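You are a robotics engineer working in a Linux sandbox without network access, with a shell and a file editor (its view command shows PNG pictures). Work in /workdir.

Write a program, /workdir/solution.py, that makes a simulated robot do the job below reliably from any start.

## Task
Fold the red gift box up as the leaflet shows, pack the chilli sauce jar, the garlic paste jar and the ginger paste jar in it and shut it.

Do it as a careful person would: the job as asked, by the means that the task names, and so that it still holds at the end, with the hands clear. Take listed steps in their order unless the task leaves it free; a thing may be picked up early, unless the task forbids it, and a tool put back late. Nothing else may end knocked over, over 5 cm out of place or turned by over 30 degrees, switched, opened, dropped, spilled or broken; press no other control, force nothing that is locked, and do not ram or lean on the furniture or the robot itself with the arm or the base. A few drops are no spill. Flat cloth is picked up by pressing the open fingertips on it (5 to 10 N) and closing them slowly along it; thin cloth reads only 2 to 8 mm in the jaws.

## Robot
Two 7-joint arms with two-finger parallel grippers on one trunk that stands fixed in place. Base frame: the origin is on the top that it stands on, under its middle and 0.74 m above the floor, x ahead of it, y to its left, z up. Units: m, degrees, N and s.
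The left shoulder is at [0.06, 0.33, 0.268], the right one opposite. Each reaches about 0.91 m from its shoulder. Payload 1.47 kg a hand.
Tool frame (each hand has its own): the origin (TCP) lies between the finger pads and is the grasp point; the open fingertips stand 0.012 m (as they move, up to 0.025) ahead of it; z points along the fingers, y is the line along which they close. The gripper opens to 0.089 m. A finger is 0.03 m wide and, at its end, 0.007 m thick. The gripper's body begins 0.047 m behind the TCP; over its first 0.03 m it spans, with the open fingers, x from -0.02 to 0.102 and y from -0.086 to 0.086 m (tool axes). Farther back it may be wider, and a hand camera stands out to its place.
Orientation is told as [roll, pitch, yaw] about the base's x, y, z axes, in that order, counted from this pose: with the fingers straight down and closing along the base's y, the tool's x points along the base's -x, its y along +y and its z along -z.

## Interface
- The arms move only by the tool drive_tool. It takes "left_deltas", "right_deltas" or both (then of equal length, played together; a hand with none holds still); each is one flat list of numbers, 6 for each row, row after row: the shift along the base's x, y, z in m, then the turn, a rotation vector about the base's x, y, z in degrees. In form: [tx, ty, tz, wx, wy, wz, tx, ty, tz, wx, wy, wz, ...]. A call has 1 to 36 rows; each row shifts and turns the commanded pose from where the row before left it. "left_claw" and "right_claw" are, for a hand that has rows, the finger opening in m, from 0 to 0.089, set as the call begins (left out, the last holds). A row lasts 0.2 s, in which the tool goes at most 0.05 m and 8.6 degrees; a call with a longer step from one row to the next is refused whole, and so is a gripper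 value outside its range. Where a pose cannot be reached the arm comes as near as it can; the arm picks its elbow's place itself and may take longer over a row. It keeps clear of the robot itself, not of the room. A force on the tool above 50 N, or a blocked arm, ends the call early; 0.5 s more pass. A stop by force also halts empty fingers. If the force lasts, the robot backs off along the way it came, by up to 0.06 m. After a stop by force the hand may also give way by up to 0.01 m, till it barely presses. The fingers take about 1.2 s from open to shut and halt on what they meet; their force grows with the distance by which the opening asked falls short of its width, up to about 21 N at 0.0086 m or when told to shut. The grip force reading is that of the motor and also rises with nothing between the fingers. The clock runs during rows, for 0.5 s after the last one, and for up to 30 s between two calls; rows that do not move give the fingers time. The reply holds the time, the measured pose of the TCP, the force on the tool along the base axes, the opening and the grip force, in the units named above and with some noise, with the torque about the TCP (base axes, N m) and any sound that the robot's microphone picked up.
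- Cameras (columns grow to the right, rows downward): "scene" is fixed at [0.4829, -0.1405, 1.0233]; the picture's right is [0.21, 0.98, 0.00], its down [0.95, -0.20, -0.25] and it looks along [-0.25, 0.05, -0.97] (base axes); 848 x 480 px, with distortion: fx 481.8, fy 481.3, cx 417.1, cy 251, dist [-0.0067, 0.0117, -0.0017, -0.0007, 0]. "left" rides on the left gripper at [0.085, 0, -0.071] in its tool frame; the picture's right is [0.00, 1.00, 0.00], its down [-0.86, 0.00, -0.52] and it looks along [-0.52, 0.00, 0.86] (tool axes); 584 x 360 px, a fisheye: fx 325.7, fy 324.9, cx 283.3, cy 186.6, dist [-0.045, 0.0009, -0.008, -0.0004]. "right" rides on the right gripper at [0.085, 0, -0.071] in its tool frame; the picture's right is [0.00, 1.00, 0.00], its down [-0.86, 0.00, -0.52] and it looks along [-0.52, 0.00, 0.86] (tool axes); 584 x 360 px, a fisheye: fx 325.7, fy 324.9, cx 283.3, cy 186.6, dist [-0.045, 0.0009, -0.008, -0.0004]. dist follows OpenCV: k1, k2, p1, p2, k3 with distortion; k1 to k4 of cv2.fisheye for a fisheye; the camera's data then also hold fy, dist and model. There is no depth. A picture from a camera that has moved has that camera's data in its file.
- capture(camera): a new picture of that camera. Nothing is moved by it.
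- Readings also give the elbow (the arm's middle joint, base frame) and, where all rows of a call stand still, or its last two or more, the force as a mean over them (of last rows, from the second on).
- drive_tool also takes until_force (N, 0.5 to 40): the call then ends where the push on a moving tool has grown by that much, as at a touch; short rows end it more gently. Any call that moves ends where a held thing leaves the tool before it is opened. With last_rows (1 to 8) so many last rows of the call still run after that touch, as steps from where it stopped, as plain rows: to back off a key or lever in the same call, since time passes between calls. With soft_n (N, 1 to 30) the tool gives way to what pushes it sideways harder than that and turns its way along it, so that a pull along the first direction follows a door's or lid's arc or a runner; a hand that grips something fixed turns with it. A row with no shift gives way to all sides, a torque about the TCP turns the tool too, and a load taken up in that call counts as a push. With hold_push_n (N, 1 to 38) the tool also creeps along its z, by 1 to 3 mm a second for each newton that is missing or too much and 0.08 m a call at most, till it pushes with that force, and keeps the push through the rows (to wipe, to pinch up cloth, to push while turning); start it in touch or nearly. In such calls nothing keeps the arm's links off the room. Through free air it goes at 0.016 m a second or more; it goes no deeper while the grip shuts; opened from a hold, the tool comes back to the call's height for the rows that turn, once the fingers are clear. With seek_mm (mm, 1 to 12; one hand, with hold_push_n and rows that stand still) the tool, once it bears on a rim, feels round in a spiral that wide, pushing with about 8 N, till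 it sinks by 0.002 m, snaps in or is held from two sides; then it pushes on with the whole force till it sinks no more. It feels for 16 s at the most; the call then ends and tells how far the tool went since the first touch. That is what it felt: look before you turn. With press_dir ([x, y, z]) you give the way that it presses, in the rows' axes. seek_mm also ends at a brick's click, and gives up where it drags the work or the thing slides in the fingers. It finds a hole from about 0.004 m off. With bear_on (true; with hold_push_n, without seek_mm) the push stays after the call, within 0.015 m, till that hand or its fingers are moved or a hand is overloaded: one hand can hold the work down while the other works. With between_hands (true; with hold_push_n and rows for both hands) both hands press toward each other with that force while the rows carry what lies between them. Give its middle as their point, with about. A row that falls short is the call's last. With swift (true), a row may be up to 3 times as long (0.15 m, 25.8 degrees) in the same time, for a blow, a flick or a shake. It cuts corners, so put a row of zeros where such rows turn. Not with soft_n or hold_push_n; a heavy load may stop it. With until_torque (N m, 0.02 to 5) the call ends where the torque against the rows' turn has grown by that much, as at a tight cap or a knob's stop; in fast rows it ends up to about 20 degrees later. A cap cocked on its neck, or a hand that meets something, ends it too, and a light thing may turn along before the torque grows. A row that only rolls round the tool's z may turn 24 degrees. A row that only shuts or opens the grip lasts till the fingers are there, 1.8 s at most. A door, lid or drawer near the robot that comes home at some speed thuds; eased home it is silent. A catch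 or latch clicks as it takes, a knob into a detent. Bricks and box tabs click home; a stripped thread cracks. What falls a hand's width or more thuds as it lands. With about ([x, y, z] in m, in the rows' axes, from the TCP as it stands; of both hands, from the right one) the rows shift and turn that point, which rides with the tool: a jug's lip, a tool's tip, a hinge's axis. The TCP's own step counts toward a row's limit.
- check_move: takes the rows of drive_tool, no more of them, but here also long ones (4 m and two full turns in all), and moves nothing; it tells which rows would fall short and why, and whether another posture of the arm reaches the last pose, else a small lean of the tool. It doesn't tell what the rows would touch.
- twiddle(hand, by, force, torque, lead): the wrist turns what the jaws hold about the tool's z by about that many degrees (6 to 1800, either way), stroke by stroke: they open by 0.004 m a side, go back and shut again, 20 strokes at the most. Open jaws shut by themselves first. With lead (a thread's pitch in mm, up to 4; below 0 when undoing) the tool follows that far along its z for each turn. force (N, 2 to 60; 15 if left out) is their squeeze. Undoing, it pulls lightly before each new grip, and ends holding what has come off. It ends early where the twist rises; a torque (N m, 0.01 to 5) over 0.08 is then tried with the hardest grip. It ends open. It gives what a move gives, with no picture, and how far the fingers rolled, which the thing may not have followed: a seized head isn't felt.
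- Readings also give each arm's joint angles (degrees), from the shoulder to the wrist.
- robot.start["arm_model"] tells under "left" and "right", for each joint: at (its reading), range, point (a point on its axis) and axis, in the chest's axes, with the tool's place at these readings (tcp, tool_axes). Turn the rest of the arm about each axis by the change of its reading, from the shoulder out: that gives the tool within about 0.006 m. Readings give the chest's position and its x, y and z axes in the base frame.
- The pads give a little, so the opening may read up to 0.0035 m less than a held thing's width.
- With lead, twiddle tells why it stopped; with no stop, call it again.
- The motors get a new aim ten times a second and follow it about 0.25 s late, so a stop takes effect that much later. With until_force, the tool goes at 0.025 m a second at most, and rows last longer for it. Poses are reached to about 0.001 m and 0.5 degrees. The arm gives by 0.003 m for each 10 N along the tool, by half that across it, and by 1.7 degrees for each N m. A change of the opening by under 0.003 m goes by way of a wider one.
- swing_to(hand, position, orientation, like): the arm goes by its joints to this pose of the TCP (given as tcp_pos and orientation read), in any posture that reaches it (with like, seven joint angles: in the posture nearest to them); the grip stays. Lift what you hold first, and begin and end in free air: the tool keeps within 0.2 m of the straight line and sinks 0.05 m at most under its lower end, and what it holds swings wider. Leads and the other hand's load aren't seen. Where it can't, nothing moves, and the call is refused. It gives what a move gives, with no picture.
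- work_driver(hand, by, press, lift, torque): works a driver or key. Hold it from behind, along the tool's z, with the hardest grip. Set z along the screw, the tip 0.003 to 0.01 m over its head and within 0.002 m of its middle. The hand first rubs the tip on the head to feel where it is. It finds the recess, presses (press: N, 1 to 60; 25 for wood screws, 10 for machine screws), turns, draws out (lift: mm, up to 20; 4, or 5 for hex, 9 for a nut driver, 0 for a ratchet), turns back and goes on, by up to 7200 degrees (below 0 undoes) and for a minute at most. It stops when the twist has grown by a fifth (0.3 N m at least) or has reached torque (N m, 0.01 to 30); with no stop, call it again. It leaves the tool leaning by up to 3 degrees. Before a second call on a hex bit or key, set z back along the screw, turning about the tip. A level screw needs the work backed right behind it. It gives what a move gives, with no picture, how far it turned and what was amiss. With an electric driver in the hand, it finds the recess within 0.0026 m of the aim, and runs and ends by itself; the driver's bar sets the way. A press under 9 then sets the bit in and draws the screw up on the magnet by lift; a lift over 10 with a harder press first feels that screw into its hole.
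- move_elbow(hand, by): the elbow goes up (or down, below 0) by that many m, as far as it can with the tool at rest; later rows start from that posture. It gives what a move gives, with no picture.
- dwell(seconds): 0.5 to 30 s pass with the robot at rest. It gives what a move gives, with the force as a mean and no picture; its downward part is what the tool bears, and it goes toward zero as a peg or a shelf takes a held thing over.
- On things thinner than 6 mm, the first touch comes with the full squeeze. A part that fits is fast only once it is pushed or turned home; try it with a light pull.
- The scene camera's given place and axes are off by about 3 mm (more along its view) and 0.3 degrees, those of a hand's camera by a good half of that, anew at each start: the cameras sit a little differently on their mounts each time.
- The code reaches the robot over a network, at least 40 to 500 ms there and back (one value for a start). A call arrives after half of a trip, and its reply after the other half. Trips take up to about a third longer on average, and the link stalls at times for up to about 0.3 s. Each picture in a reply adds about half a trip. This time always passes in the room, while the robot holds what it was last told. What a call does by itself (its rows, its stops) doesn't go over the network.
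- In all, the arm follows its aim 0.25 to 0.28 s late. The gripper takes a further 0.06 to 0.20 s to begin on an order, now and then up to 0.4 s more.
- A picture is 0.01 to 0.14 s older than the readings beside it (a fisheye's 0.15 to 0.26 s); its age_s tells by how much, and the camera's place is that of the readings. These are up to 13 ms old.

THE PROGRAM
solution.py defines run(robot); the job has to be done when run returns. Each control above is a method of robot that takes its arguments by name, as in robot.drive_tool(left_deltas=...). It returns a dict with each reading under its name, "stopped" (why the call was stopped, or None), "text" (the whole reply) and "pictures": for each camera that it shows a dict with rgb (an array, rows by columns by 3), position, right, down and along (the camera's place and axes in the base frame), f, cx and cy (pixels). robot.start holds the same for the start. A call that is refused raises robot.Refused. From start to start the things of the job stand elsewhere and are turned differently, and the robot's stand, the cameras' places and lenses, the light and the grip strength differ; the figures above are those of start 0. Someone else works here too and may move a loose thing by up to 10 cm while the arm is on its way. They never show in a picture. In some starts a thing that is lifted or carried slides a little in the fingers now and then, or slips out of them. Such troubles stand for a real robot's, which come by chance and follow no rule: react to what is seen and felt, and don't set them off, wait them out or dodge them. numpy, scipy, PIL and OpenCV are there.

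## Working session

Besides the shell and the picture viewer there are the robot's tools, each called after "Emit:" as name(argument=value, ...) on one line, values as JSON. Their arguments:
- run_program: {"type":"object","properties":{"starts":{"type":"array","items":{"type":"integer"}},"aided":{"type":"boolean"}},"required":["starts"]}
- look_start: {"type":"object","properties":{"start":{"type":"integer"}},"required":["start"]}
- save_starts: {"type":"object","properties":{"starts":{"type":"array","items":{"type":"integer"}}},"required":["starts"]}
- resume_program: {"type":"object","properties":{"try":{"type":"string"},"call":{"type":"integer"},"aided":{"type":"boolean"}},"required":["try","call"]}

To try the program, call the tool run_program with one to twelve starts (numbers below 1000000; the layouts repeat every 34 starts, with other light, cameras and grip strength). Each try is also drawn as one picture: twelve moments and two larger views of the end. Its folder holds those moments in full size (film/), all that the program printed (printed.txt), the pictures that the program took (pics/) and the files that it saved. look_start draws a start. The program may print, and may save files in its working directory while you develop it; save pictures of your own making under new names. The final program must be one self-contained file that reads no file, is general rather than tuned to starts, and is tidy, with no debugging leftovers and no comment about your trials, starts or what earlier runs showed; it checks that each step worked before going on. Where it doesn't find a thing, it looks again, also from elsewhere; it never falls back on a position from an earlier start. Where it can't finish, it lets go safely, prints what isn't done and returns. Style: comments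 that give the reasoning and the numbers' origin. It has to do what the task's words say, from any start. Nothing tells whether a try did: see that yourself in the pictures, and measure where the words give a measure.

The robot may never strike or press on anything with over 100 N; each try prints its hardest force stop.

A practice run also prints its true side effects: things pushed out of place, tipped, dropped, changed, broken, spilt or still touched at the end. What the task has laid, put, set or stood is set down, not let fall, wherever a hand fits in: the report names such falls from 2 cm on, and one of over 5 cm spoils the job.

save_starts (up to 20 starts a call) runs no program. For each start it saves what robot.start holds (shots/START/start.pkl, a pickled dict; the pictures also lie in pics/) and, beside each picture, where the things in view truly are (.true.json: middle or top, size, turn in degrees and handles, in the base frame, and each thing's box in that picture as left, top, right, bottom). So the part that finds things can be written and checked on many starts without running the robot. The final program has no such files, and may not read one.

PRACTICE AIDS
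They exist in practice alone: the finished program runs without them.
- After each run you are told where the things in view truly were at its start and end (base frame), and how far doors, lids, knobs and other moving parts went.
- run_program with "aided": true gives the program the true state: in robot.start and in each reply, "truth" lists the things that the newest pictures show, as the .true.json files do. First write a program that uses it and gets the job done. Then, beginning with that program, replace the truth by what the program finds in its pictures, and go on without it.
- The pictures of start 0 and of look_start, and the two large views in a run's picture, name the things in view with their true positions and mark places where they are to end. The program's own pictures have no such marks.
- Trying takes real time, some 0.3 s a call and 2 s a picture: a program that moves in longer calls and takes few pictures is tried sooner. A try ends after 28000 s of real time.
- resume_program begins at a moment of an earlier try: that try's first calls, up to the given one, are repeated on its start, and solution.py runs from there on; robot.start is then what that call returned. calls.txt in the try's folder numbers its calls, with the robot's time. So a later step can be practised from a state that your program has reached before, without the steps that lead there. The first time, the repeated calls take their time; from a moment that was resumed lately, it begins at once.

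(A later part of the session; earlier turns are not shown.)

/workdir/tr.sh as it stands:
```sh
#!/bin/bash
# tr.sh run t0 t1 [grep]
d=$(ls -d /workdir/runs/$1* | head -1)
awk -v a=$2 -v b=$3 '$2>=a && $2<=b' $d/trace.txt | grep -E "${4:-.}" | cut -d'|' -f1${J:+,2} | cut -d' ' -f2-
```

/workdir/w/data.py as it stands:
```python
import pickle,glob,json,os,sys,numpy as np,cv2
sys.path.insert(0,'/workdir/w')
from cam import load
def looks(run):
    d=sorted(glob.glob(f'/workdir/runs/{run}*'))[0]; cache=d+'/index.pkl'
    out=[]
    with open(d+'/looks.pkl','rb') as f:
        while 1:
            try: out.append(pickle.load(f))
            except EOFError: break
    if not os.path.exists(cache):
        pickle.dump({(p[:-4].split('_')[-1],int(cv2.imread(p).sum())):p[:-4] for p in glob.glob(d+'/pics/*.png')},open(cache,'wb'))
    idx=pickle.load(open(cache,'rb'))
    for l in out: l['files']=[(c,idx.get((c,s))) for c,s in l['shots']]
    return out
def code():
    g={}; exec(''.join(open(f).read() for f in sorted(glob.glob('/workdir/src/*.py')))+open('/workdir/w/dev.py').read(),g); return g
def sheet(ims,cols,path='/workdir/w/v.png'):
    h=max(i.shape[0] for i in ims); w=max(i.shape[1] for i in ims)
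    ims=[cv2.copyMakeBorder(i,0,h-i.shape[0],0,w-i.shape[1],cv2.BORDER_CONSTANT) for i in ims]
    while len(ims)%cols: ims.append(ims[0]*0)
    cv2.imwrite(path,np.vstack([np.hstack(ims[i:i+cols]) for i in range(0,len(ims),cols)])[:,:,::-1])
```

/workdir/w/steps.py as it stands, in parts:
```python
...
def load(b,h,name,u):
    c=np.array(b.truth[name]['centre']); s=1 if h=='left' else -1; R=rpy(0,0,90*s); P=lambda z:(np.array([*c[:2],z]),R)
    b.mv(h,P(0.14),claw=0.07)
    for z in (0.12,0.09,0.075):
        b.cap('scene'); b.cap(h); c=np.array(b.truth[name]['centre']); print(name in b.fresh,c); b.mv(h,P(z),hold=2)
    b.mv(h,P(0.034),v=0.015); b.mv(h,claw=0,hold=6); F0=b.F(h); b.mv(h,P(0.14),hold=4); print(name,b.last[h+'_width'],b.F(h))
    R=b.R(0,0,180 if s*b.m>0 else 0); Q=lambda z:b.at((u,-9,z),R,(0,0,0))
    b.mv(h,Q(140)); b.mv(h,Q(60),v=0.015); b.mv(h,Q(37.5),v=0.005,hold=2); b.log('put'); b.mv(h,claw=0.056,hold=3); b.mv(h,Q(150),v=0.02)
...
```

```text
truly, parts that move: red gift box front wall turns from 90 (shut) to 0 (open) degrees: 0 at the start, 0 to 20.3 on the way, 6 at the end; red gift box right front ear turns from 90 (shut) to 0 (open) degrees: -0 at the start, -0 to -0 on the way, 0 at the end; red gift box left front ear turns from 90 (shut) to 0 (open) degrees: -0 at the start, -0 to -0 on the way, -0 at the end; red gift box right outer wall turns from 90 (shut) to 0 (open) degrees: -0 at the start, -0 to -0 on the way, 0 at the end; red gift box left inner wall turns from 90 (shut) to 0 (open) degrees: 0 at the start, 0 to 0 on the way, -0 at the end; red gift box right wall top turns from 90 (shut) to 0 (open) degrees: 0 at the start, 0 to 0 on the way, -0 at the end; red gift box left outer wall turns from 90 (shut) to 0 (open) degrees: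 -0 at the start, -0 to 0.2 on the way, 0 at the end; red gift box left wall top turns from 90 (shut) to 0 (open) degrees: 0 at the start, 0 to 0 on the way, -0 at the end
raise the front wall: the right hand fell 13 mm short
  STOP 162.8 stopped in row 7 (right hand): the force on the tool passed its limit at 69 N (the reading
[163s] FAILED at 1: stopped in row 7 (right hand): the force on the tool passed its limit at 69 N (the readings are from after the stop) (hand on the other arm); the commanded pose is now the measured one: box 239,-196,125  | est  ey0.43
ended 1 calls 103 cpu 11

start 59: the program ran to its end; ended at 852 s after 500 calls; force stops 0; side effects: none; picture: runs/063_start59/film.png
truly, at the start (base frame, m): red gift box middle [0.26, -0.034, 0.002], turned 93.0 degrees; chilli sauce jar middle [0.269, 0.34, 0.02], turned -161.0 degrees; red gift box inside top [0.256, -0.034, 0.003], turned 93.0 degrees; garlic paste jar middle [0.019, 0.179, 0.02], turned -5.0 degrees; ginger paste jar middle [0.051, -0.228, 0.02], turned -70.0 degrees; red gift box left front ear middle [0.354, -0.148, 0.002], turned to -0.0 degrees (shut 90.0, open 0.0); red gift box front wall middle [0.349, -0.028, 0.002], turned to 0.0 degrees (shut 90.0, open 0.0); red gift box left outer wall middle [0.268, -0.164, 0.002], turned to -0.0 degrees (shut 90.0, open 0.0); red gift box left wall top middle [0.27, -0.2, 0.002], turned to 0.0 degrees (shut 90.0, open 0.0); red gift box left inner wall middle [0.272, -0.235, 0.002], turned to 0.0 degrees (shut 90.0, open 0.0); red gift box right front ear middle [0.34, 0.091, 0.002], turned to -0.0 degrees (shut 90.0, open 0.0); red gift box right inner wall middle [0.248, 0.168, 0.002], turned to 0.0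 degrees (shut 90.0, open 0.0); red gift box left back ear middle [0.18, -0.159, 0.002], turned to 0.0 degrees (shut 90.0, open 0.0); red gift box right wall top middle [0.25, 0.133, 0.002], turned to 0.0 degrees (shut 90.0, open 0.0); red gift box back wall middle [0.171, -0.039, 0.002], turned to -0.0 degrees (shut 90.0, open 0.0); red gift box right outer wall middle [0.252, 0.097, 0.002], turned to -0.0 degrees (shut 90.0, open 0.0)
truly, at the end (base frame, m): red gift box right wall top middle [0.248, 0.097, 0.067], turned to 79.1 degrees (shut 90.0, open 0.0); red gift box left wall top middle [0.243, -0.094, 0.067], turned to 80.7 degrees (shut 90.0, open 0.0); red gift box right front ear middle [0.283, 0.096, 0.035], turned to 89.5 degrees (shut 90.0, open 0.0); red gift box left front ear middle [0.278, -0.094, 0.035], turned to 89.5 degrees (shut 90.0, open 0.0); red gift box right lid wing middle [0.246, 0.09, 0.041], turned to 88.0 degrees (shut 90.0, open 0.0); red gift box right outer wall middle [0.248, 0.1, 0.034], turned to 89.7 degrees (shut 90.0, open 0.0); red gift box right inner wall middle [0.248, 0.094, 0.036], turned to 101.2 degrees (shut 90.0, open 0.0); red gift box left lid wing middle [0.242, -0.086, 0.041], turned to 88.8 degrees (shut 90.0, open 0.0); red gift box left outer wall middle [0.243, -0.097, 0.034], turned to 89.6 degrees (shut 90.0, open 0.0); red gift box left inner wall middle [0.243, -0.09, 0.036], turned to 98.8 degrees (shut 90.0, open 0.0); red gift box front wall middle [0.306, 0.0, 0.034], turned to 83.3 degrees (shut 90.0, open 0.0); red gift box lid middle [0.245, 0.002, 0.065], turned to 91.2 degrees (shut 90.0, open 0.0); red gift box tuck flap middle [0.299, 0.0, 0.034], turned to 88.1 degrees (shut 90.0, open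 0.0); red gift box back wall middle [0.189, 0.003, 0.034], turned to 90.6 degrees (shut 90.0, open 0.0)
truly, parts that move: red gift box left front ear turns from 90 (shut) to 0 (open) degrees: -0 at the start, -33.6 to 172 on the way, 89.5 at the end; red gift box front wall turns from 90 (shut) to 0 (open) degrees: 0 at the start, -4.6 to 148.7 on the way, 83.3 at the end; red gift box left outer wall turns from 90 (shut) to 0 (open) degrees: -0 at the start, -0 to 90.5 on the way, 89.6 at the end; red gift box left wall top turns from 90 (shut) to 0 (open) degrees: 0 at the start, -0.7 to 90.6 on the way, 80.7 at the end; red gift box left inner wall turns from 90 (shut) to 0 (open) degrees: 0 at the start, -0.4 to 110.1 on the way, 98.8 at the end; red gift box right front ear turns from 90 (shut) to 0 (open) degrees: -0 at the start, -33.6 to 171.6 on the way, 89.5 at the end; red gift box right inner wall turns from 90 (shut) to 0 (open) degrees: 0 at the start, 0 to 116.9 on the way, 101.2 at the end; red gift box left back ear turns from 90 (shut) to 0 (open) degrees: 0 at the start, -27.3 to 168.9 on the way, 89.5 at the end
pack the jars: the jar is no longer where it was
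ended 11 calls 500 cpu 34

start 60: the program ran to its end; ended at 1127 s after 524 calls; force stops 0; side effects: none; picture: runs/063_start60/film.png
truly, at the start (base frame, m): red gift box middle [0.184, 0.09, 0.002], turned 82.0 degrees; chilli sauce jar middle [0.289, 0.363, 0.02], turned -137.0 degrees; red gift box inside top [0.18, 0.09, 0.003], turned 82.0 degrees; garlic paste jar middle [0.136, 0.468, 0.02], turned -167.0 degrees; ginger paste jar middle [0.209, -0.179, 0.02], turned -71.0 degrees; red gift box front wall middle [0.272, 0.078, 0.002], turned to 0.0 degrees (shut 90.0, open 0.0); red gift box left front ear middle [0.255, -0.041, 0.002], turned to -0.0 degrees (shut 90.0, open 0.0); red gift box right front ear middle [0.287, 0.197, 0.002], turned to -0.0 degrees (shut 90.0, open 0.0); red gift box left outer wall middle [0.166, -0.04, 0.002], turned to -0.0 degrees (shut 90.0, open 0.0); red gift box left wall top middle [0.161, -0.076, 0.002], turned to 0.0 degrees (shut 90.0, open 0.0); red gift box right outer wall middle [0.202, 0.219, 0.002], turned to -0.0 degrees (shut 90.0, open 0.0); red gift box left inner wall middle [0.157, -0.111, 0.002], turned to 0.0 degrees (shut 90.0, open 0.0); red gift box right wall top middle [0.207, 0.255, 0.002], turned to 0.0 degrees (shut 90.0, open 0.0)
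truly, at the end (base frame, m): red gift box right wall top middle [0.252, 0.094, 0.067], turned to 84.3 degrees (shut 90.0, open 0.0); red gift box left wall top middle [0.245, -0.096, 0.067], turned to 83.8 degrees (shut 90.0, open 0.0); red gift box right front ear middle [0.287, 0.093, 0.035], turned to 89.5 degrees (shut 90.0, open 0.0); red gift box left front ear middle [0.279, -0.098, 0.035], turned to 89.5 degrees (shut 90.0, open 0.0); red gift box right lid wing middle [0.251, 0.087, 0.041], turned to 88.1 degrees (shut 90.0, open 0.0); red gift box right outer wall middle [0.253, 0.097, 0.034], turned to 89.6 degrees (shut 90.0, open 0.0); red gift box right inner wall middle [0.252, 0.091, 0.035], turned to 96.0 degrees (shut 90.0, open 0.0); red gift box left lid wing middle [0.244, -0.089, 0.041], turned to 88.1 degrees (shut 90.0, open 0.0); red gift box left outer wall middle [0.244, -0.1, 0.034], turned to 89.6 degrees (shut 90.0, open 0.0); red gift box left inner wall middle [0.245, -0.093, 0.035], turned to 96.5 degrees (shut 90.0, open 0.0); red gift box front wall middle [0.308, -0.004, 0.034], turned to 83.7 degrees (shut 90.0, open 0.0); red gift box tuck flap middle [0.303, -0.003, 0.034], turned to 88.9 degrees (shut 90.0, open 0.0); red gift box lid middle [0.248, -0.001, 0.065], turned to 90.5 degrees (shut 90.0, open 0.0); red gift box back wall middle [0.193, 0.001, 0.034], turned to 91.2 degrees (shut 90.0, open 0.0)
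truly, parts that move: red gift box front wall turns from 90 (shut) to 0 (open) degrees: 0 at the start, -6.4 to 146.5 on the way, 83.7 at the end; red gift box left front ear turns from 90 (shut) to 0 (open) degrees: -0 at the start, -27.3 to 169.9 on the way, 89.5 at the end; red gift box right front ear turns from 90 (shut) to 0 (open) degrees: -0 at the start, -27.3 to 172 on the way, 89.5 at the end; red gift box left outer wall turns from 90 (shut) to 0 (open) degrees: -0 at the start, -0 to 90.4 on the way, 89.6 at the end; red gift box left wall top turns from 90 (shut) to 0 (open) degrees: 0 at the start, 0 to 91.4 on the way, 83.8 at the end; red gift box right outer wall turns from 90 (shut) to 0 (open) degrees: -0 at the start, -0.2 to 90.4 on the way, 89.6 at the end; red gift box left inner wall turns from 90 (shut) to 0 (open) degrees: 0 at the start, 0 to 109.1 on the way, 96.5 at the end; red gift box right wall top turns from 90 (shut) to 0 (open) degrees: 0 at the start, -0.5 to 84.3 on the way, 84.3 at the end
clear the table: the jar is no longer where it was
crease the tuck flap: a finger landed on the side wall
ended 11 calls 524 cpu 38

start 62: the program ran to its end; ended at 1121 s after 622 calls; force stops 0; side effects: none; picture: runs/063_start62/film.png
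truly, at the start (base frame, m): red gift box middle [0.257, -0.137, 0.002], turned 82.0 degrees; chilli sauce jar middle [0.252, 0.204, 0.02], turned -99.0 degrees; red gift box inside top [0.253, -0.136, 0.003], turned 82.0 degrees; garlic paste jar middle [0.077, 0.22, 0.02], turned 174.0 degrees; ginger paste jar middle [-0.004, -0.499, 0.02], turned 121.0 degrees; red gift box right front ear middle [0.361, -0.031, 0.002], turned to -0.0 degrees (shut 90.0, open 0.0); red gift box right wall top middle [0.281, 0.028, 0.002], turned to 0.0 degrees (shut 90.0, open 0.0); red gift box right inner wall middle [0.286, 0.063, 0.002], turned to 0.0 degrees (shut 90.0, open 0.0); red gift box front wall middle [0.345, -0.15, 0.002], turned to -0.0 degrees (shut 90.0, open 0.0); red gift box right outer wall middle [0.275, -0.007, 0.002], turned to -0.0 degrees (shut 90.0, open 0.0); red gift box left inner wall middle [0.228, -0.337, 0.002], turned to 0.0 degrees (shut 90.0, open 0.0); red gift box left front ear middle [0.326, -0.268, 0.002], turned to -0.0 degrees (shut 90.0, open 0.0); red gift box left wall top middle [0.233, -0.302, 0.002], turned to 0.0 degrees (shut 90.0, open 0.0); red gift box left outer wall middle [0.238, -0.267, 0.002], turned to -0.0 degrees (shut 90.0, open 0.0); red gift box right back ear middle [0.187, -0.006, 0.002], turned to 0.0 degrees (shut 90.0, open 0.0); red gift box left back ear middle [0.153, -0.243, 0.002], turned to 0.0 degrees (shut 90.0, open 0.0)
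truly, at the end (base frame, m): red gift box middle [0.24, 0.001, 0.002], turned 85.0 degrees; chilli sauce jar middle [0.253, 0.055, 0.023], turned -101.0 degrees; red gift box inside top [0.236, 0.001, 0.003], turned 85.0 degrees; garlic paste jar middle [0.248, -0.057, 0.023], turned 109.0 degrees; ginger paste jar middle [0.252, 0.004, 0.023], turned -48.0 degrees; red gift box tuck flap middle [0.296, -0.004, 0.129], turned to 58.8 degrees (shut 90.0, open 0.0); red gift box right lid wing middle [0.25, 0.088, 0.084], turned to 88.1 degrees (shut 90.0, open 0.0); red gift box left lid wing middle [0.236, -0.087, 0.084], turned to 88.1 degrees (shut 90.0, open 0.0); red gift box right wall top middle [0.248, 0.096, 0.067], turned to 80.4 degrees (shut 90.0, open 0.0); red gift box left wall top middle [0.233, -0.094, 0.067], turned to 80.2 degrees (shut 90.0, open 0.0); red gift box right front ear middle [0.283, 0.093, 0.036], turned to 89.9 degrees (shut 90.0, open 0.0); red gift box left front ear middle [0.268, -0.097, 0.036], turned to 89.9 degrees (shut 90.0, open 0.0); red gift box right outer wall middle [0.248, 0.099, 0.034], turned to 89.6 degrees (shut 90.0, open 0.0); red gift box lid middle [0.227, 0.002, 0.102], turned to 48.2 degrees (shut 90.0, open 0.0); red gift box right inner wall middle [0.248, 0.092, 0.036], turned to 98.8 degrees (shut 90.0, open 0.0); red gift box left inner wall middle [0.233, -0.09, 0.036], turned to 99.1 degrees (shut 90.0, open 0.0)
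truly, parts that move: red gift box right front ear turns from 90 (shut) to 0 (open) degrees: -0 at the start, -19.4 to 171.1 on the way, 89.9 at the end; red gift box right wall top turns from 90 (shut) to 0 (open) degrees: 0 at the start, -0.5 to 85.6 on the way, 80.4 at the end; red gift box right inner wall turns from 90 (shut) to 0 (open) degrees: 0 at the start, 0 to 115.4 on the way, 98.8 at the end; red gift box front wall turns from 90 (shut) to 0 (open) degrees: -0 at the start, -5.5 to 143.7 on the way, 82.9 at the end; red gift box right outer wall turns from 90 (shut) to 0 (open) degrees: -0 at the start, -0.2 to 90.4 on the way, 89.6 at the end; red gift box left inner wall turns from 90 (shut) to 0 (open) degrees: 0 at the start, 0 to 110.3 on the way, 99.1 at the end; red gift box left front ear turns from 90 (shut) to 0 (open) degrees: -0 at the start, -19.4 to 168 on the way, 89.9 at the end; red gift box left wall top turns from 90 (shut) to 0 (open) degrees: 0 at the start, 0 to 91.5 on the way, 80.2 at the end
pack the jars: the jar has met something on its way down
pack the jars: the jar has met something on its way down
crease the tuck flap: a finger landed on the side wall
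shut the lid: the right hand fell 15 mm short
while getting clear: the right hand fell 15 mm short
shut the lid: a wing is not in the jaws
shut the lid: a wing is not in the jaws
shut the lid: a wing is not in the jaws
[1121s] FAILED at 11: it did not work in several tries: box 241,1,85 err 1.5 -0.3 0.34 tf=59 fe+=90 fe-=90 i+=99 i-=99 l=48 o+=90 r+=80 r-=80 w+=88 w-=88 ey0.49
ended 11 calls 622 cpu 61

start 63: the program ran to its end; ended at 876 s after 480 calls; force stops 0; side effects: none; picture: runs/063_start63/film.png
truly, at the start (base frame, m): red gift box middle [0.272, -0.147, 0.002], turned 118.0 degrees; chilli sauce jar middle [0.234, 0.186, 0.02], turned 1.0 degrees; red gift box inside top [0.269, -0.149, 0.003], turned 118.0 degrees; garlic paste jar middle [0.179, 0.261, 0.02], turned -61.0 degrees; ginger paste jar middle [0.274, -0.46, 0.02], turned -96.0 degrees; red gift box right front ear middle [0.294, 0.0, 0.002], turned to -0.0 degrees (shut 90.0, open 0.0); red gift box front wall middle [0.351, -0.106, 0.002], turned to 0.0 degrees (shut 90.0, open 0.0); red gift box left inner wall middle [0.366, -0.326, 0.002], turned to 0.0 degrees (shut 90.0, open 0.0); red gift box left wall top middle [0.35, -0.295, 0.002], turned to 0.0 degrees (shut 90.0, open 0.0); red gift box left front ear middle [0.406, -0.213, 0.002], turned to -0.0 degrees (shut 90.0, open 0.0); red gift box right outer wall middle [0.211, -0.031, 0.002], turned to -0.0 degrees (shut 90.0, open 0.0); red gift box right wall top middle [0.195, 0.0, 0.002], turned to 0.0 degrees (shut 90.0, open 0.0); red gift box left outer wall middle [0.333, -0.263, 0.002], turned to -0.0 degrees (shut 90.0, open 0.0); red gift box right inner wall middle [0.178, 0.032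, 0.002], turned to 0.0 degrees (shut 90.0, open 0.0); red gift box left back ear middle [0.25, -0.294, 0.002], turned to 0.0 degrees (shut 90.0, open 0.0); red gift box right back ear middle [0.139, -0.082, 0.002], turned to 0.0 degrees (shut 90.0, open 0.0)
truly, at the end (base frame, m): red gift box middle [0.253, -0.001, 0.002], turned 89.0 degrees; red gift box right wall top middle [0.254, 0.094, 0.067], turned to 80.0 degrees (shut 90.0, open 0.0); red gift box left wall top middle [0.252, -0.096, 0.067], turned to 82.9 degrees (shut 90.0, open 0.0); red gift box left front ear middle [0.287, -0.097, 0.035], turned to 89.5 degrees (shut 90.0, open 0.0); red gift box right front ear middle [0.289, 0.094, 0.035], turned to 89.5 degrees (shut 90.0, open 0.0); red gift box left lid wing middle [0.25, -0.089, 0.04], turned to 88.7 degrees (shut 90.0, open 0.0); red gift box right lid wing middle [0.252, 0.087, 0.04], turned to 88.0 degrees (shut 90.0, open 0.0); red gift box right outer wall middle [0.254, 0.097, 0.034], turned to 89.7 degrees (shut 90.0, open 0.0); red gift box left outer wall middle [0.252, -0.1, 0.034], turned to 89.6 degrees (shut 90.0, open 0.0); red gift box right inner wall middle [0.254, 0.091, 0.036], turned to 100.3 degrees (shut 90.0, open 0.0); red gift box left inner wall middle [0.252, -0.093, 0.035], turned to 96.8 degrees (shut 90.0, open 0.0); red gift box front wall middle [0.313, -0.002, 0.034], turned to 83.4 degrees (shut 90.0, open 0.0); red gift box lid middle [0.252, -0.001, 0.064], turned to 91.6 degrees (shut 90.0, open 0.0); red gift box tuck flap middle [0.307, -0.002, 0.033], turned to 87.8 degrees (shut 90.0, open 0.0); red gift box back wall middle [0.197, -0.001, 0.034], turned to 90.6 degrees (shut 90.0, open 0.0)
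truly, parts that move: red gift box right front ear turns from 90 (shut) to 0 (open) degrees: -0 at the start, -27.9 to 169.3 on the way, 89.5 at the end; red gift box front wall turns from 90 (shut) to 0 (open) degrees: 0 at the start, -4.4 to 147.3 on the way, 83.4 at the end; red gift box left inner wall turns from 90 (shut) to 0 (open) degrees: 0 at the start, 0 to 110.2 on the way, 96.8 at the end; red gift box left wall top turns from 90 (shut) to 0 (open) degrees: 0 at the start, 0 to 90.8 on the way, 82.9 at the end; red gift box left front ear turns from 90 (shut) to 0 (open) degrees: -0 at the start, -27.9 to 171 on the way, 89.5 at the end; red gift box right outer wall turns from 90 (shut) to 0 (open) degrees: -0 at the start, -0.2 to 90.4 on the way, 89.7 at the end; red gift box right wall top turns from 90 (shut) to 0 (open) degrees: 0 at the start, -0.5 to 80 on the way, 80 at the end; red gift box left outer wall turns from 90 (shut) to 0 (open) degrees: -0 at the start, -0 to 90.4 on the way, 89.6 at the end
ended 11 calls 480 cpu 35
```

```bash
cd /workdir
python3 - <<'EOF'
import json,glob
for n in range(34):
    T={}
    for c in ('left','right','scene'):
        d=json.load(open(f'/workdir/shots/{n}/pics/000_{c}.true.json')); d=d if isinstance(d,list) else d['things']
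        T.update({t['name']:t for t in d})
    b=T.get('red gift box'); print(n,[round(x*1000) for x in b['centre'][:2]]+[b['yaw']] if b else None,[[round(x*1000) for x in t['centre'][:2]] for k,t in T.items() if k.endswith('jar')],[(k,[round(x*1000) for x in t['centre']]) for k,t in T.items() if 'gift' not in k and 'jar' not in k] if n<3 else '')
EOF
cat runs/063_start62/log.txt | tail -8; cat runs/063_start60/log.txt | tail -5; ./tr.sh 063_start52 235 256 | cut -c1-170
```

```text
0 [251, -59, 88.0] [[97, 223], [310, 214], [270, -418]] []
1 [81, -163, -83.0] [[363, -459], [22, -480], [184, 200]] []
2 [247, -183, 73.0] [[64, 182], [176, 149], [194, -553]] []
3 [228, -85, 73.0] [[277, 185], [101, 232], [226, -417]] 
4 [264, -21, 99.0] [[220, 286], [348, 202], [108, -225]] 
5 [212, 105, 91.0] [[280, 383], [350, 283], [252, -320]] 
6 [284, -133, 108.0] [[285, 204], [127, 213], [308, -416]] 
7 [271, 104, 108.0] [[332, 442], [227, 437], [85, -189]] 
8 [210, 102, 105.0] [[237, 387], [357, 287], [132, -200]] 
9 [174, -34, 51.0] [[291, 341], [342, 253], [274, -328]] 
10 [259, -89, 118.0] [[340, 157], [158, 197], [171, -427]] 
11 [241, -53, 81.0] [[181, 286], [329, 294], [164, -561]] 
12 [219, -43, 60.0] [[256, 339], [296, 213], [280, -372]] 
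13 [186, -88, 99.0] [[287, 149], [62, 118], [198, -611]] 
14 [233, 119, 97.0] [[304, 372], [-13, 450], [9, -91]] 
15 [185, 155, 113.0] [[303, 363], [160, 538], [104, -154]] 
16 [242, -114, 70.0] [[352, 127], [287, 235], [349, -325]] 
17 [271, -60, 130.0] [[130, 166], [360, 249], [193, -465]] 
18 [242, 118, 95.0] [[293, 371], [92, 541], [239, -172]] 
19 [191, 81, 96.0] [[-5, 228], [187, 428], [64, -205]] 
20 [163, -21, 115.0] [[228, 235], [36, 223], [226, -364]] 
21 [246, 187, 110.0] [[264, 411], [158, 532], [199, -318]] 
22 [283, 22, 78.0] [[225, 300], [29, 215], [251, -313]] 
23 [165, -139, 57.0] [[196, 246], [261, 125], [249, -393]] 
24 [239, -197, 125.0] [[200, 135], [72, 169], [273, -514]] 
25 [260, -34, 93.0] [[269, 340], [19, 179], [51, -228]] 
26 [184, 90, 82.0] [[289, 363], [136, 468], [209, -179]] 
27 [227, -56, 119.0] [[258, 222], [220, 320], [234, -360]] 
28 [257, -137, 82.0] [[252, 204], [77, 220], [-4, -499]] 
29 [272, -147, 118.0] [[234, 186], [179, 261], [274, -460]] 
30 [228, -103, 102.0] [[291, 145], [95, 178], [272, -419]] 
31 [216, 115, 84.0] [[356, 301], [269, 414], [331, -362]] 
32 [186, -85, 75.0] [[295, 238], [195, 277], [188, -426]] 
33 [259, 8, 102.0] [[113, 177], [340, 270], [300, -341]] 
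[489s] 6 fold the ears in: box 263,32,115 err 0.5 0.1 -0.18 be-=89 f=77 fe+=90 fe-=88 ey0.44
  ** heard: click, click 544.3
[560s] 7 roll a side wall in: box 249,-21,78 err 1.1 0.4 0.03 be+=90 be-=89 f=89 fe+=90 fe-=88 i+=95 o+=90 r+=84 | est i+=99 ey0.46
  ** heard: click, click 608.5
[624s] 8 roll a side wall in: box 254,-1,90 err 0.7 0.2 0.11 f=89 fe-=90 i+=97 i-=99 o+=90 o-=90 r+=83 r-=80 ey0.45
[931s] 9 pack the jars: box 256,-1,90  | est b=82 be+=88 be-=90 f=86 fe+=93 fe-=91 i+=99 i-=99 o+=90 o-=90 r+=81 r-=81 ey0.48
  jars [] [[5, -9], [-56, -8], [58, -8]]
[988s] 10 crease the tuck flap: box 253,-3,90 err 0.7 0.2 -0.04 tf=58 fe+=90 fe-=90 i+=98 i-=99 o+=90 o-=90 r+=81 r-=80 ey0.45
[817s] 8 roll a side wall in: box 253,-2,90 err 0.9 -1.2 0.13 be+=90 f=89 fe+=90 fe-=90 i+=100 i-=99 o+=90 o-=90 r+=79 r-=81 ey0.45
[957s] 9 pack the jars: box 256,-2,90 err 0.9 -1.1 0.27 fe+=90 fe-=90 i+=100 i-=99 o+=90 o-=90 r+=79 r-=80 ey0.47
  jars [] [[-53, -8], [2, -7], [56, -5]]
[1028s] 10 crease the tuck flap: box 256,-2,90 err 0.9 -0.9 0.07 tf=59 fe+=90 fe-=90 i+=101 i-=99 o+=90 o-=90 r+=78 r-=81 ey0.45
[1124s] 11 shut the lid: box 249,-2,88 b=91 tf=89 f=84 fe+=90 fe-=90 i+=96 i-=96 l=90 o+=90 o-=90 r+=84 r-=84 w+=88 w-=88 | est tf=82 w+=77 w-=77 ey0.48
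235 pin<pin_side_flap L*254,251,37 F0,0,-0 w0.0 R 363,-6,51 F3,-0,9 w2.9 ey309,-253  
237 pin<pin_side_flap L*254,251,28 F-4,1,10 w0.0 R 363,-6,51 F3,-0,10 w2.9 ey310,-253  
238 press<pin L*254,251,28 F-4,1,10 w0.0 R 363,-6,51 F3,0,9 w2.9 ey310,-253  
240 press<pin L*254,251,28 F-2,1,9 w0.0 R 363,-6,51 F3,-0,9 w2.9 ey310,-253  
241 press<pin L*254,251,28 F-3,0,13 w0.0 R 363,-6,51 F3,0,9 w2.9 ey311,-253  
243 press<pin L*254,251,28 F-5,2,22 w0.0 R 363,-6,51 F3,-0,9 w2.9 ey311,-253  
244 press<pin L*254,251,28 F-6,1,25 w0.0 R 362,-6,51 F4,0,7 w2.9 ey312,-253  
246 press<pin L*254,251,28 F-4,3,24 w0.0 R 362,-6,51 F3,1,7 w2.9 ey309,-253  
247 press<pin L*254,251,28 F-2,1,23 w0.0 R 362,-6,51 F3,1,7 w2.9 ey309,-253  
250 raise_back_wall<<module> L 254,251,28 F-3,1,23 w0.0 R*363,-6,51 F1,0,-0 w40.1 ey309,-255  
251 raise_back_wall<<module> L 254,252,28 F0,1,1 w0.0 R*385,-7,112 F-1,0,1 w40.1 ey308,-264 stopped in row 3 (left hand): the force on the tool passed i 
253 get_clear<<module> L*254,252,30 F0,0,-0 w0.0 R 385,-7,112 F0,-0,0 w40.1 ey310,-264  
256 get_clear<<module> L*260,259,117 F-0,-0,0 w0.0 R 385,-7,112 F2,-1,-0 w40.1 ey303,-264  
```

View /workdir/shots/1/pics/000_scene.png

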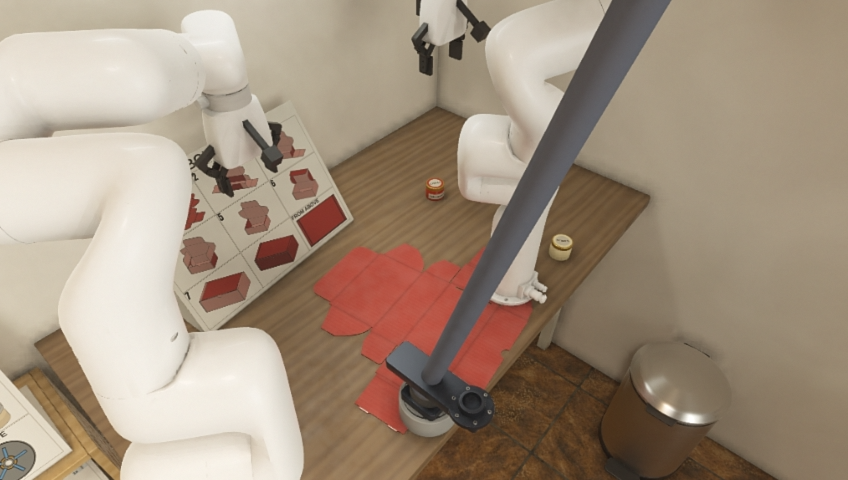

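```bash
cd /workdir && ./tr.sh 063_start62 700 1010 "set_jar_down|take_hold|pinch|lead_|get_clear" | cut -c1-175 | head -50; echo; ./tr.sh 063_start60 955 985 | cut -c1-175
```

```text
748 pinch<take_jar L*252,416,35 F0,-0,0 w46.0 R 384,-314,256 F-0,0,0 w88.8 ey314,-344  
759 set_jar_down<move_jar L*263,-59,40 F-0,0,-1 w46.0 R 384,-314,256 F1,0,0 w88.8 ey225,-344  
760 set_jar_down<move_jar L*264,-58,39 F0,0,-0 w46.0 R 384,-314,256 F-0,-0,0 w88.8 ey225,-344 stopped in row 3 (left hand): the force on the tool changed  
792 pinch<take_jar L 385,315,256 F-0,-0,0 w56.0 R*-1,-500,35 F0,0,0 w46.2 ey309,-174  
807 set_jar_down<move_jar L 385,316,256 F0,0,0 w56.0 R*267,55,78 F0,-0,0 w46.2 ey309,-223 stopped in row 4 (right hand): the force on the tool changed 
821 set_jar_down<abandon_jar L 385,316,256 F-0,0,1 w56.0 R*-2,-498,39 F-0,-0,-1 w46.2 ey309,-168  
822 set_jar_down<abandon_jar L 385,316,256 F-1,0,0 w56.0 R*-2,-498,35 F1,-0,0 w46.2 ey309,-174 stopped in row 5 (right hand): the force on the tool changed 
878 pinch<take_jar L 385,319,255 F-0,-0,0 w88.6 R*-4,-497,36 F-0,-0,0 w45.8 ey311,-186  
894 set_jar_down<move_jar L 384,319,255 F0,0,0 w88.6 R*264,1,42 F-0,1,-1 w45.8 ey311,-237  
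895 set_jar_down<move_jar L 384,319,255 F0,-0,-0 w88.6 R*263,1,39 F0,1,0 w45.8 ey311,-231 stopped in row 3 (right hand): the force on the tool changed 
936 take_hold<hold_side_wall L*269,94,111 F0,-0,-1 w36.0 R 384,-150,256 F-0,0,-0 w88.7 ey299,-327  
939 take_hold<hold_side_wall L*251,93,72 F0,0,1 w36.0 R 385,-150,256 F1,0,-1 w88.7 ey291,-327 stopped in row 4 (left hand): the force on the tool changed  
941 get_clear<<module> L*252,94,72 F-0,-0,0 w36.0 R 385,-150,256 F-0,-0,-0 w88.7 ey299,-327  
944 get_clear<<module> L*304,96,148 F-1,0,-0 w36.0 R 385,-150,256 F0,-1,-0 w88.7 ey299,-327  
945 get_clear<<module> L*304,95,173 F-0,1,0 w36.0 R 385,-150,256 F0,0,-0 w88.7 ey301,-327  
951 take_hold<hold_side_wall L*272,90,110 F-0,0,-1 w36.0 R 385,-150,254 F0,-0,0 w88.7 ey297,-324  
955 take_hold<hold_side_wall L*252,90,72 F1,0,9 w36.5 R 385,-150,254 F1,1,-0 w88.7 ey292,-324  
958 pinch<take_hold L*250,92,70 F-1,2,9 w9.3 R 385,-150,254 F0,-0,0 w88.7 ey293,-324  
969 pinch<crease_tuck_flap L 250,92,70 F2,1,6 w9.3 R*181,-41,214 F-1,-0,-0 w3.0 ey292,-346  
993 lead_wings_in<shut_lid L*208,148,197 F-0,0,0 w59.6 R*208,-154,200 F-0,-0,0 w60.0 ey332,-386  
995 lead_wings_in<shut_lid L*193,129,155 F-0,0,-0 w59.6 R*192,-135,156 F-0,-0,-0 w60.0 ey338,-391  
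998 lead_wings_in<shut_lid L*217,121,155 F-0,-2,0 w3.4 R*215,-127,157 F-0,1,1 w3.1 ey323,-382  
1001 lead_wings_in<shut_lid L*252,81,148 F-0,2,1 w2.5 R*251,-90,150 F1,-0,-0 w2.8 ey293,-298  
1003 lead_wings_in<shut_lid L*292,82,93 F0,0,4 w2.5 R*291,-89,94 F0,-1,0 w2.8 ey279,-237  
1005 lead_flap_in<shut_lid L*292,82,92 F0,0,1 w15.9 R 291,-89,95 F-0,-0,1 w2.8 ey279,-234  
1007 lead_flap_in<shut_lid L*358,80,110 F-0,0,-0 w15.9 R 291,-89,95 F-0,-0,1 w2.8 ey272,-234  

956 stand_back<watch L*385,151,256 F0,-0,0 w55.7 R*385,-151,254 F0,0,0 w55.9 ey325,-328  
957 swing<stand_back L 386,150,255 F1,-1,0 w55.7 R 385,-151,254 F-1,0,0 w55.9 ey305,-328  
962 mark<<module> L 386,150,255 F-0,-0,0 w55.7 R 385,-151,254 F-0,0,-0 w55.9 ey302,-328  
965 take_hold<hold_side_wall L*270,93,111 F-0,-0,0 w35.9 R 385,-151,254 F-0,0,0 w55.9 ey300,-328  
971 take_hold<hold_side_wall L*250,93,71 F-2,-1,1 w35.9 R 385,-151,254 F-0,-0,0 w55.9 ey296,-328 stopped in row 4 (left hand): the force on the tool changed  
973 get_clear<<module> L*252,94,72 F0,-0,-0 w35.9 R 385,-151,254 F-0,0,-0 w55.9 ey296,-328  
976 get_clear<<module> L*301,94,145 F0,0,-0 w35.9 R 385,-151,254 F0,-1,-0 w55.9 ey305,-328  
977 get_clear<<module> L*302,94,169 F-1,-0,-0 w35.9 R 385,-151,254 F-1,-0,1 w55.9 ey304,-328  
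980 stand_back<watch L*385,150,255 F0,0,0 w35.9 R*385,-150,255 F-0,0,-0 w55.9 ey308,-328  
985 take_hold<hold_side_wall L*271,91,113 F-0,-0,-0 w35.9 R 385,-150,255 F-0,-0,-0 w55.9 ey299,-328  
```

```bash
cd /workdir && ./tr.sh 063_start62 625 935 "set_jar_down|pinch|look_around|take_jar" | cut -c1-150 | head -40; cat w/vt.py | head -50; ./tr.sh 063_start62 1007 1030 | cut -c1-150;  awk '$2>=1009 && $2<=1022' runs/063_start62/trace.txt | cut -d'|' -f2
```

```text
642 take_jar<move_jar L*268,344,35 F-1,-0,0 w70.3 R 389,-315,254 F-1,0,0 w33.9 ey304,-348  
645 pinch<take_jar L*268,344,34 F0,0,0 w45.1 R 389,-315,254 F0,0,0 w33.9 ey303,-348  
653 set_jar_down<move_jar L*263,56,42 F0,0,-1 w45.1 R 389,-315,254 F1,0,-0 w33.9 ey279,-349  
654 set_jar_down<move_jar L*263,56,42 F0,-0,-1 w45.1 R 389,-315,254 F-0,0,-0 w33.9 ey280,-349 stopped in row 3 (left hand): the force on the tool chan
678 take_jar<move_jar L*251,415,36 F0,-0,-0 w70.4 R 387,-316,255 F0,0,0 w33.9 ey311,-351  
681 pinch<take_jar L*251,415,36 F0,0,0 w45.9 R 387,-316,255 F0,0,0 w33.9 ey313,-351  
690 set_jar_down<move_jar L*264,56,79 F-0,0,1 w45.9 R 387,-316,255 F-0,-0,1 w33.9 ey293,-351 stopped in row 3 (left hand): the force on the tool chang
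697 set_jar_down<abandon_jar L*250,415,39 F0,0,-1 w45.9 R 387,-316,255 F-1,0,-0 w33.9 ey308,-351  
699 set_jar_down<abandon_jar L*250,415,36 F-0,0,1 w45.9 R 387,-316,255 F0,-1,0 w33.9 ey309,-351 stopped in row 4 (left hand): the force on the tool ch
714 look_around<find_jars L*383,313,255 F0,0,0 w89.0 R*386,-316,254 F-0,-0,-0 w88.8 ey313,-344  
721 look_around<find_jars L*292,28,301 F-0,-0,-0 w89.0 R 386,-316,254 F0,0,0 w88.8 ey341,-344  
726 look_around<find_jars L*387,314,258 F-0,1,-0 w89.0 R 386,-316,254 F1,1,0 w88.8 ey310,-344  
731 stand_back<look_around L*386,150,259 F-0,-1,-0 w89.0 R*386,-152,254 F0,0,-0 w88.8 ey306,-324  
745 take_jar<move_jar L*252,416,35 F0,-0,1 w70.0 R 384,-314,256 F-1,0,0 w88.8 ey310,-344  
748 pinch<take_jar L*252,416,35 F0,-0,0 w46.0 R 384,-314,256 F-0,0,0 w88.8 ey314,-344  
759 set_jar_down<move_jar L*263,-59,40 F-0,0,-1 w46.0 R 384,-314,256 F1,0,0 w88.8 ey225,-344  
760 set_jar_down<move_jar L*264,-58,39 F0,0,-0 w46.0 R 384,-314,256 F-0,-0,0 w88.8 ey225,-344 stopped in row 3 (left hand): the force on the tool chan
789 take_jar<move_jar L 385,315,256 F0,1,-1 w56.0 R*-1,-500,35 F1,0,-1 w69.5 ey309,-176  
792 pinch<take_jar L 385,315,256 F-0,-0,0 w56.0 R*-1,-500,35 F0,0,0 w46.2 ey309,-174  
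807 set_jar_down<move_jar L 385,316,256 F0,0,0 w56.0 R*267,55,78 F0,-0,0 w46.2 ey309,-223 stopped in row 4 (right hand): the force on the tool changed
821 set_jar_down<abandon_jar L 385,316,256 F-0,0,1 w56.0 R*-2,-498,39 F-0,-0,-1 w46.2 ey309,-168  
822 set_jar_down<abandon_jar L 385,316,256 F-1,0,0 w56.0 R*-2,-498,35 F1,-0,0 w46.2 ey309,-174 stopped in row 5 (right hand): the force on the tool ch
840 look_around<find_jars L*386,315,255 F0,0,-0 w88.6 R*387,-315,258 F-0,-0,0 w88.8 ey311,-338  
847 look_around<find_jars L*289,30,301 F-0,-0,0 w88.6 R 388,-316,258 F-0,-0,0 w88.8 ey344,-335  
852 look_around<find_jars L*386,314,257 F1,-1,1 w88.6 R 388,-316,258 F0,0,-0 w88.8 ey311,-335  
858 stand_back<look_around L*386,147,255 F-0,-1,-0 w88.6 R*385,-150,256 F0,0,0 w88.8 ey306,-324  
875 take_jar<move_jar L 385,319,255 F0,-0,0 w88.6 R*-4,-497,36 F0,-0,-1 w70.2 ey311,-183  
878 pinch<take_jar L 385,319,255 F-0,-0,0 w88.6 R*-4,-497,36 F-0,-0,0 w45.8 ey311,-186  
894 set_jar_down<move_jar L 384,319,255 F0,0,0 w88.6 R*264,1,42 F-0,1,-1 w45.8 ey311,-237  
895 set_jar_down<move_jar L 384,319,255 F0,-0,-0 w88.6 R*263,1,39 F0,1,0 w45.8 ey311,-231 stopped in row 3 (right hand): the force on the tool changed
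912 look_around<find_jars L*384,315,253 F-0,0,-0 w88.6 R*385,-317,252 F0,-0,0 w88.7 ey310,-350  
919 look_around<find_jars L*290,31,297 F-0,-0,0 w88.6 R 385,-317,252 F0,0,-0 w88.7 ey345,-350  
924 look_around<find_jars L*385,318,254 F1,-0,0 w88.6 R 385,-317,252 F0,0,-1 w88.7 ey315,-350  
929 stand_back<look_around L*384,152,253 F-0,-1,-0 w88.6 R*385,-148,253 F0,0,0 w88.7 ey313,-329  
# offline vision test on recorded looks: vt.py RUN [draw indexes]
import sys,time; sys.path.insert(0,'/workdir/w')
from data import *
g=code(); globals().update({k:v for k,v in g.items() if not k.startswith('__')})
class FakeRobot:
    def __init__(s): s.start=pickle.load(open('/workdir/shots/0/start.pkl','rb'))
    def capture(s,camera): return {'pictures':{camera:load(dict(s.l['files'])[camera])}}
def setup():
    r=FakeRobot(); arms=Arms(r); E=Eyes(r,arms); f0=E.fit
    def fit(*a,**k): E.count,E.share=f0(*a,**k); return E.count,E.share
    E.fit=fit
    def find_box(box,V): box.centre,box.yaw=vec(250,0,0),90; return E.locate(box,V,reach=400,turn=180)
    E.find_box=find_box; return r,arms,E
def views_of(l,r,arms,E):
    r.l=l; arms.reading=l['reading']; return E.look([c for c,f in l['files']])
def draw(box,v):
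    im=v.picture['rgb'].copy(); im[v.usable<.5]//=2; im=cv2.resize(im,None,fx=1.5,fy=1.5)
    _,P,S=Card(box.centre,box.yaw,box.folds).edges(v)
    if len(P):
        o,s=v.find_edges(P,S,3)
        for p,a,b in zip(v.project(P),o,s): cv2.circle(im,tuple(np.round((p+.5)*1.5*8-4).astype(int)),12,(0,255,0) if b>.5 and abs(a)<2 else (0,80,255),-1,cv2.LINE_AA,3)
    return im
UNS={'1':('front',),'2':('back','front'),'3':('back',),'4':('front',),'5':('back ear-','front ear-'),'6':('back ear+','front ear+'),'10':('flap',),'11':('lid','flap','wing-','wing+')}
if __name__=='__main__':
    r,arms,E=setup(); ims=[]; rng=np.random.default_rng(0); show=[a for a in sys.argv[2:]]; T={}
    for run in sys.argv[1].split(','):
        L=looks(run); S=[l for l in L if l['tag']=='survey']
        if S:
            V=sum((views_of(l,r,arms,E) for l in S),[]); [T.update(l['truth']) for l in S]; c,yaw=true_box(T)
            box=Box((0,0),0); t=time.time(); ok=E.find_box(box,V); print('find',ok,(box.centre-c).round(1)[:2],round(box.yaw-yaw,2),E.count,round(E.share,2),f'{time.time()-t:.1f}s')
            E.calibrate(box,V); print('calib',(box.centre-c).round(1)[:2],round(box.yaw-yaw,2),{k:m.round(1).tolist() for k,m in E.mounts.items()})
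        for i,l in enumerate(L):
            T.update(l['truth'])
            if l['tag']=='survey' or len(l['files'])<2 or not true_box(l['truth']): continue
            V=views_of(l,r,arms,E); c,yaw=true_box(l['truth']); tf=true_folds(l['truth']); watch=min(arms.pose(h).place[2] for h in SIGN)>240
            box=Box(c+np.r_[rng.normal(0,3,2),0],yaw+rng.normal(0,1.5)); box.folds.update(l['folds']); uns=UNS.get(l['tag'],()) if watch else ()
            t=time.time()
            if not watch:
                b0=Box(c,yaw); b0.folds.update(l['folds']); b1=Box(c+rng.normal(0,1,3)*[30,30,0],yaw+rng.normal(0,5)); b1.folds.update(l['folds']); mv=f"moved {E.has_moved(b0,V):d}{E.has_moved(b1,V):d}({length(b1.centre-c):.0f})"
            ok=E.locate(box,V,uns)
            print(run[:3],i,l['tag'],'W' if watch else mv,ok,(box.centre-c).round(1)[:2],round(box.yaw-yaw,1),E.count,round(E.share,2),' '.join(f"{k}={box.folds[k]:.0f}/{tf.get(k,np.nan):.0f}" for k in box.folds if k in uns or abs(box.folds[k]-tf.get(k,np.nan))>4),f'{time.time()-t:.1f}s')
            if f'{run[:3]}:{i}' in show: ims+=[draw(box,v) for v in V[:2]]
    if ims: sheet(ims,2)
1007 lead_flap_in<shut_lid L*358,80,110 F-0,0,-0 w15.9 R 291,-89,95 F-0,-0,1 w2.8 ey272,-234  
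1011 lead_flap_in<shut_lid L*226,60,175 F1,-0,-0 w0.0 R 291,-89,95 F-1,-0,1 w2.8 ey364,-234  
1012 lead_flap_in<shut_lid L*243,58,157 F0,0,0 w0.0 R 291,-89,95 F1,-0,1 w2.8 ey346,-240  
1014 lead_flap_in<shut_lid L 243,59,157 F-1,-0,1 w0.0 R*291,-89,95 F-0,0,0 w15.9 ey345,-240  
1015 lead_flap_in<shut_lid L 243,59,157 F-1,-1,1 w0.0 R*360,-88,112 F-1,0,-0 w15.9 ey345,-238  
1020 lead_flap_in<shut_lid L 243,59,157 F-1,0,0 w0.0 R*258,-40,201 F0,0,0 w75.6 ey345,-354  
1022 lead_flap_in<shut_lid L 243,59,157 F-1,-0,1 w0.0 R*271,-41,147 F0,0,0 w71.2 ey345,-331  
1024 lead_flap_in<shut_lid L 243,59,157 F-0,-0,0 w0.0 R*274,-40,141 F0,-0,2 w63.5 ey343,-324  
1026 lead_flap_in<shut_lid L 243,59,157 F-0,-0,-0 w0.0 R*275,-40,137 F0,-0,2 w56.8 ey343,-316  
1028 lead_flap_in<shut_lid L 243,59,157 F0,-0,-0 w0.0 R*275,-40,132 F1,0,3 w52.2 ey343,-304  
1029 lead_flap_in<shut_lid L 244,59,157 F0,-1,-0 w0.0 R*277,-40,129 F0,2,2 w46.7 ey343,-299 stopped in row 3 (right hand): the held thing left the too
1030 lead_flap_in<shut_lid L 243,59,157 F-0,-0,-0 w0.0 R*278,-41,125 F1,-0,4 w45.5 ey343,-296 stopped in row 3 (right hand): the held thing left the t
[17.0, -58.9, 42.6, 168.6, 62.2, 50.4, 15.0][22.1, 42.2, 4.8, 100.7, 24.6, 108.9, 16.7]
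[14.4, -51.3, 44.6, 168.0, 66.0, 44.4, 9.2][22.1, 42.2, 4.8, 100.7, 24.6, 108.9, 16.7]
[14.4, -51.4, 44.6, 168.1, 66.0, 44.4, 9.2][22.1, 42.2, 4.8, 100.7, 24.6, 108.9, 16.7]
[14.4, -51.4, 44.6, 168.1, 66.0, 44.4, 9.2][19.6, 50.9, 4.5, 81.2, 23.2, 119.5, 19.6]
[14.4, -51.4, 44.6, 168.1, 66.0, 44.4, 9.3][25.7, -33.0, 35.0, 149.9, 7.5, 50.1, 143.2]
[14.4, -51.4, 44.6, 168.1, 65.9, 44.4, 9.3][21.3, -25.4, 39.5, 154.2, 4.9, 38.3, 145.8]
```

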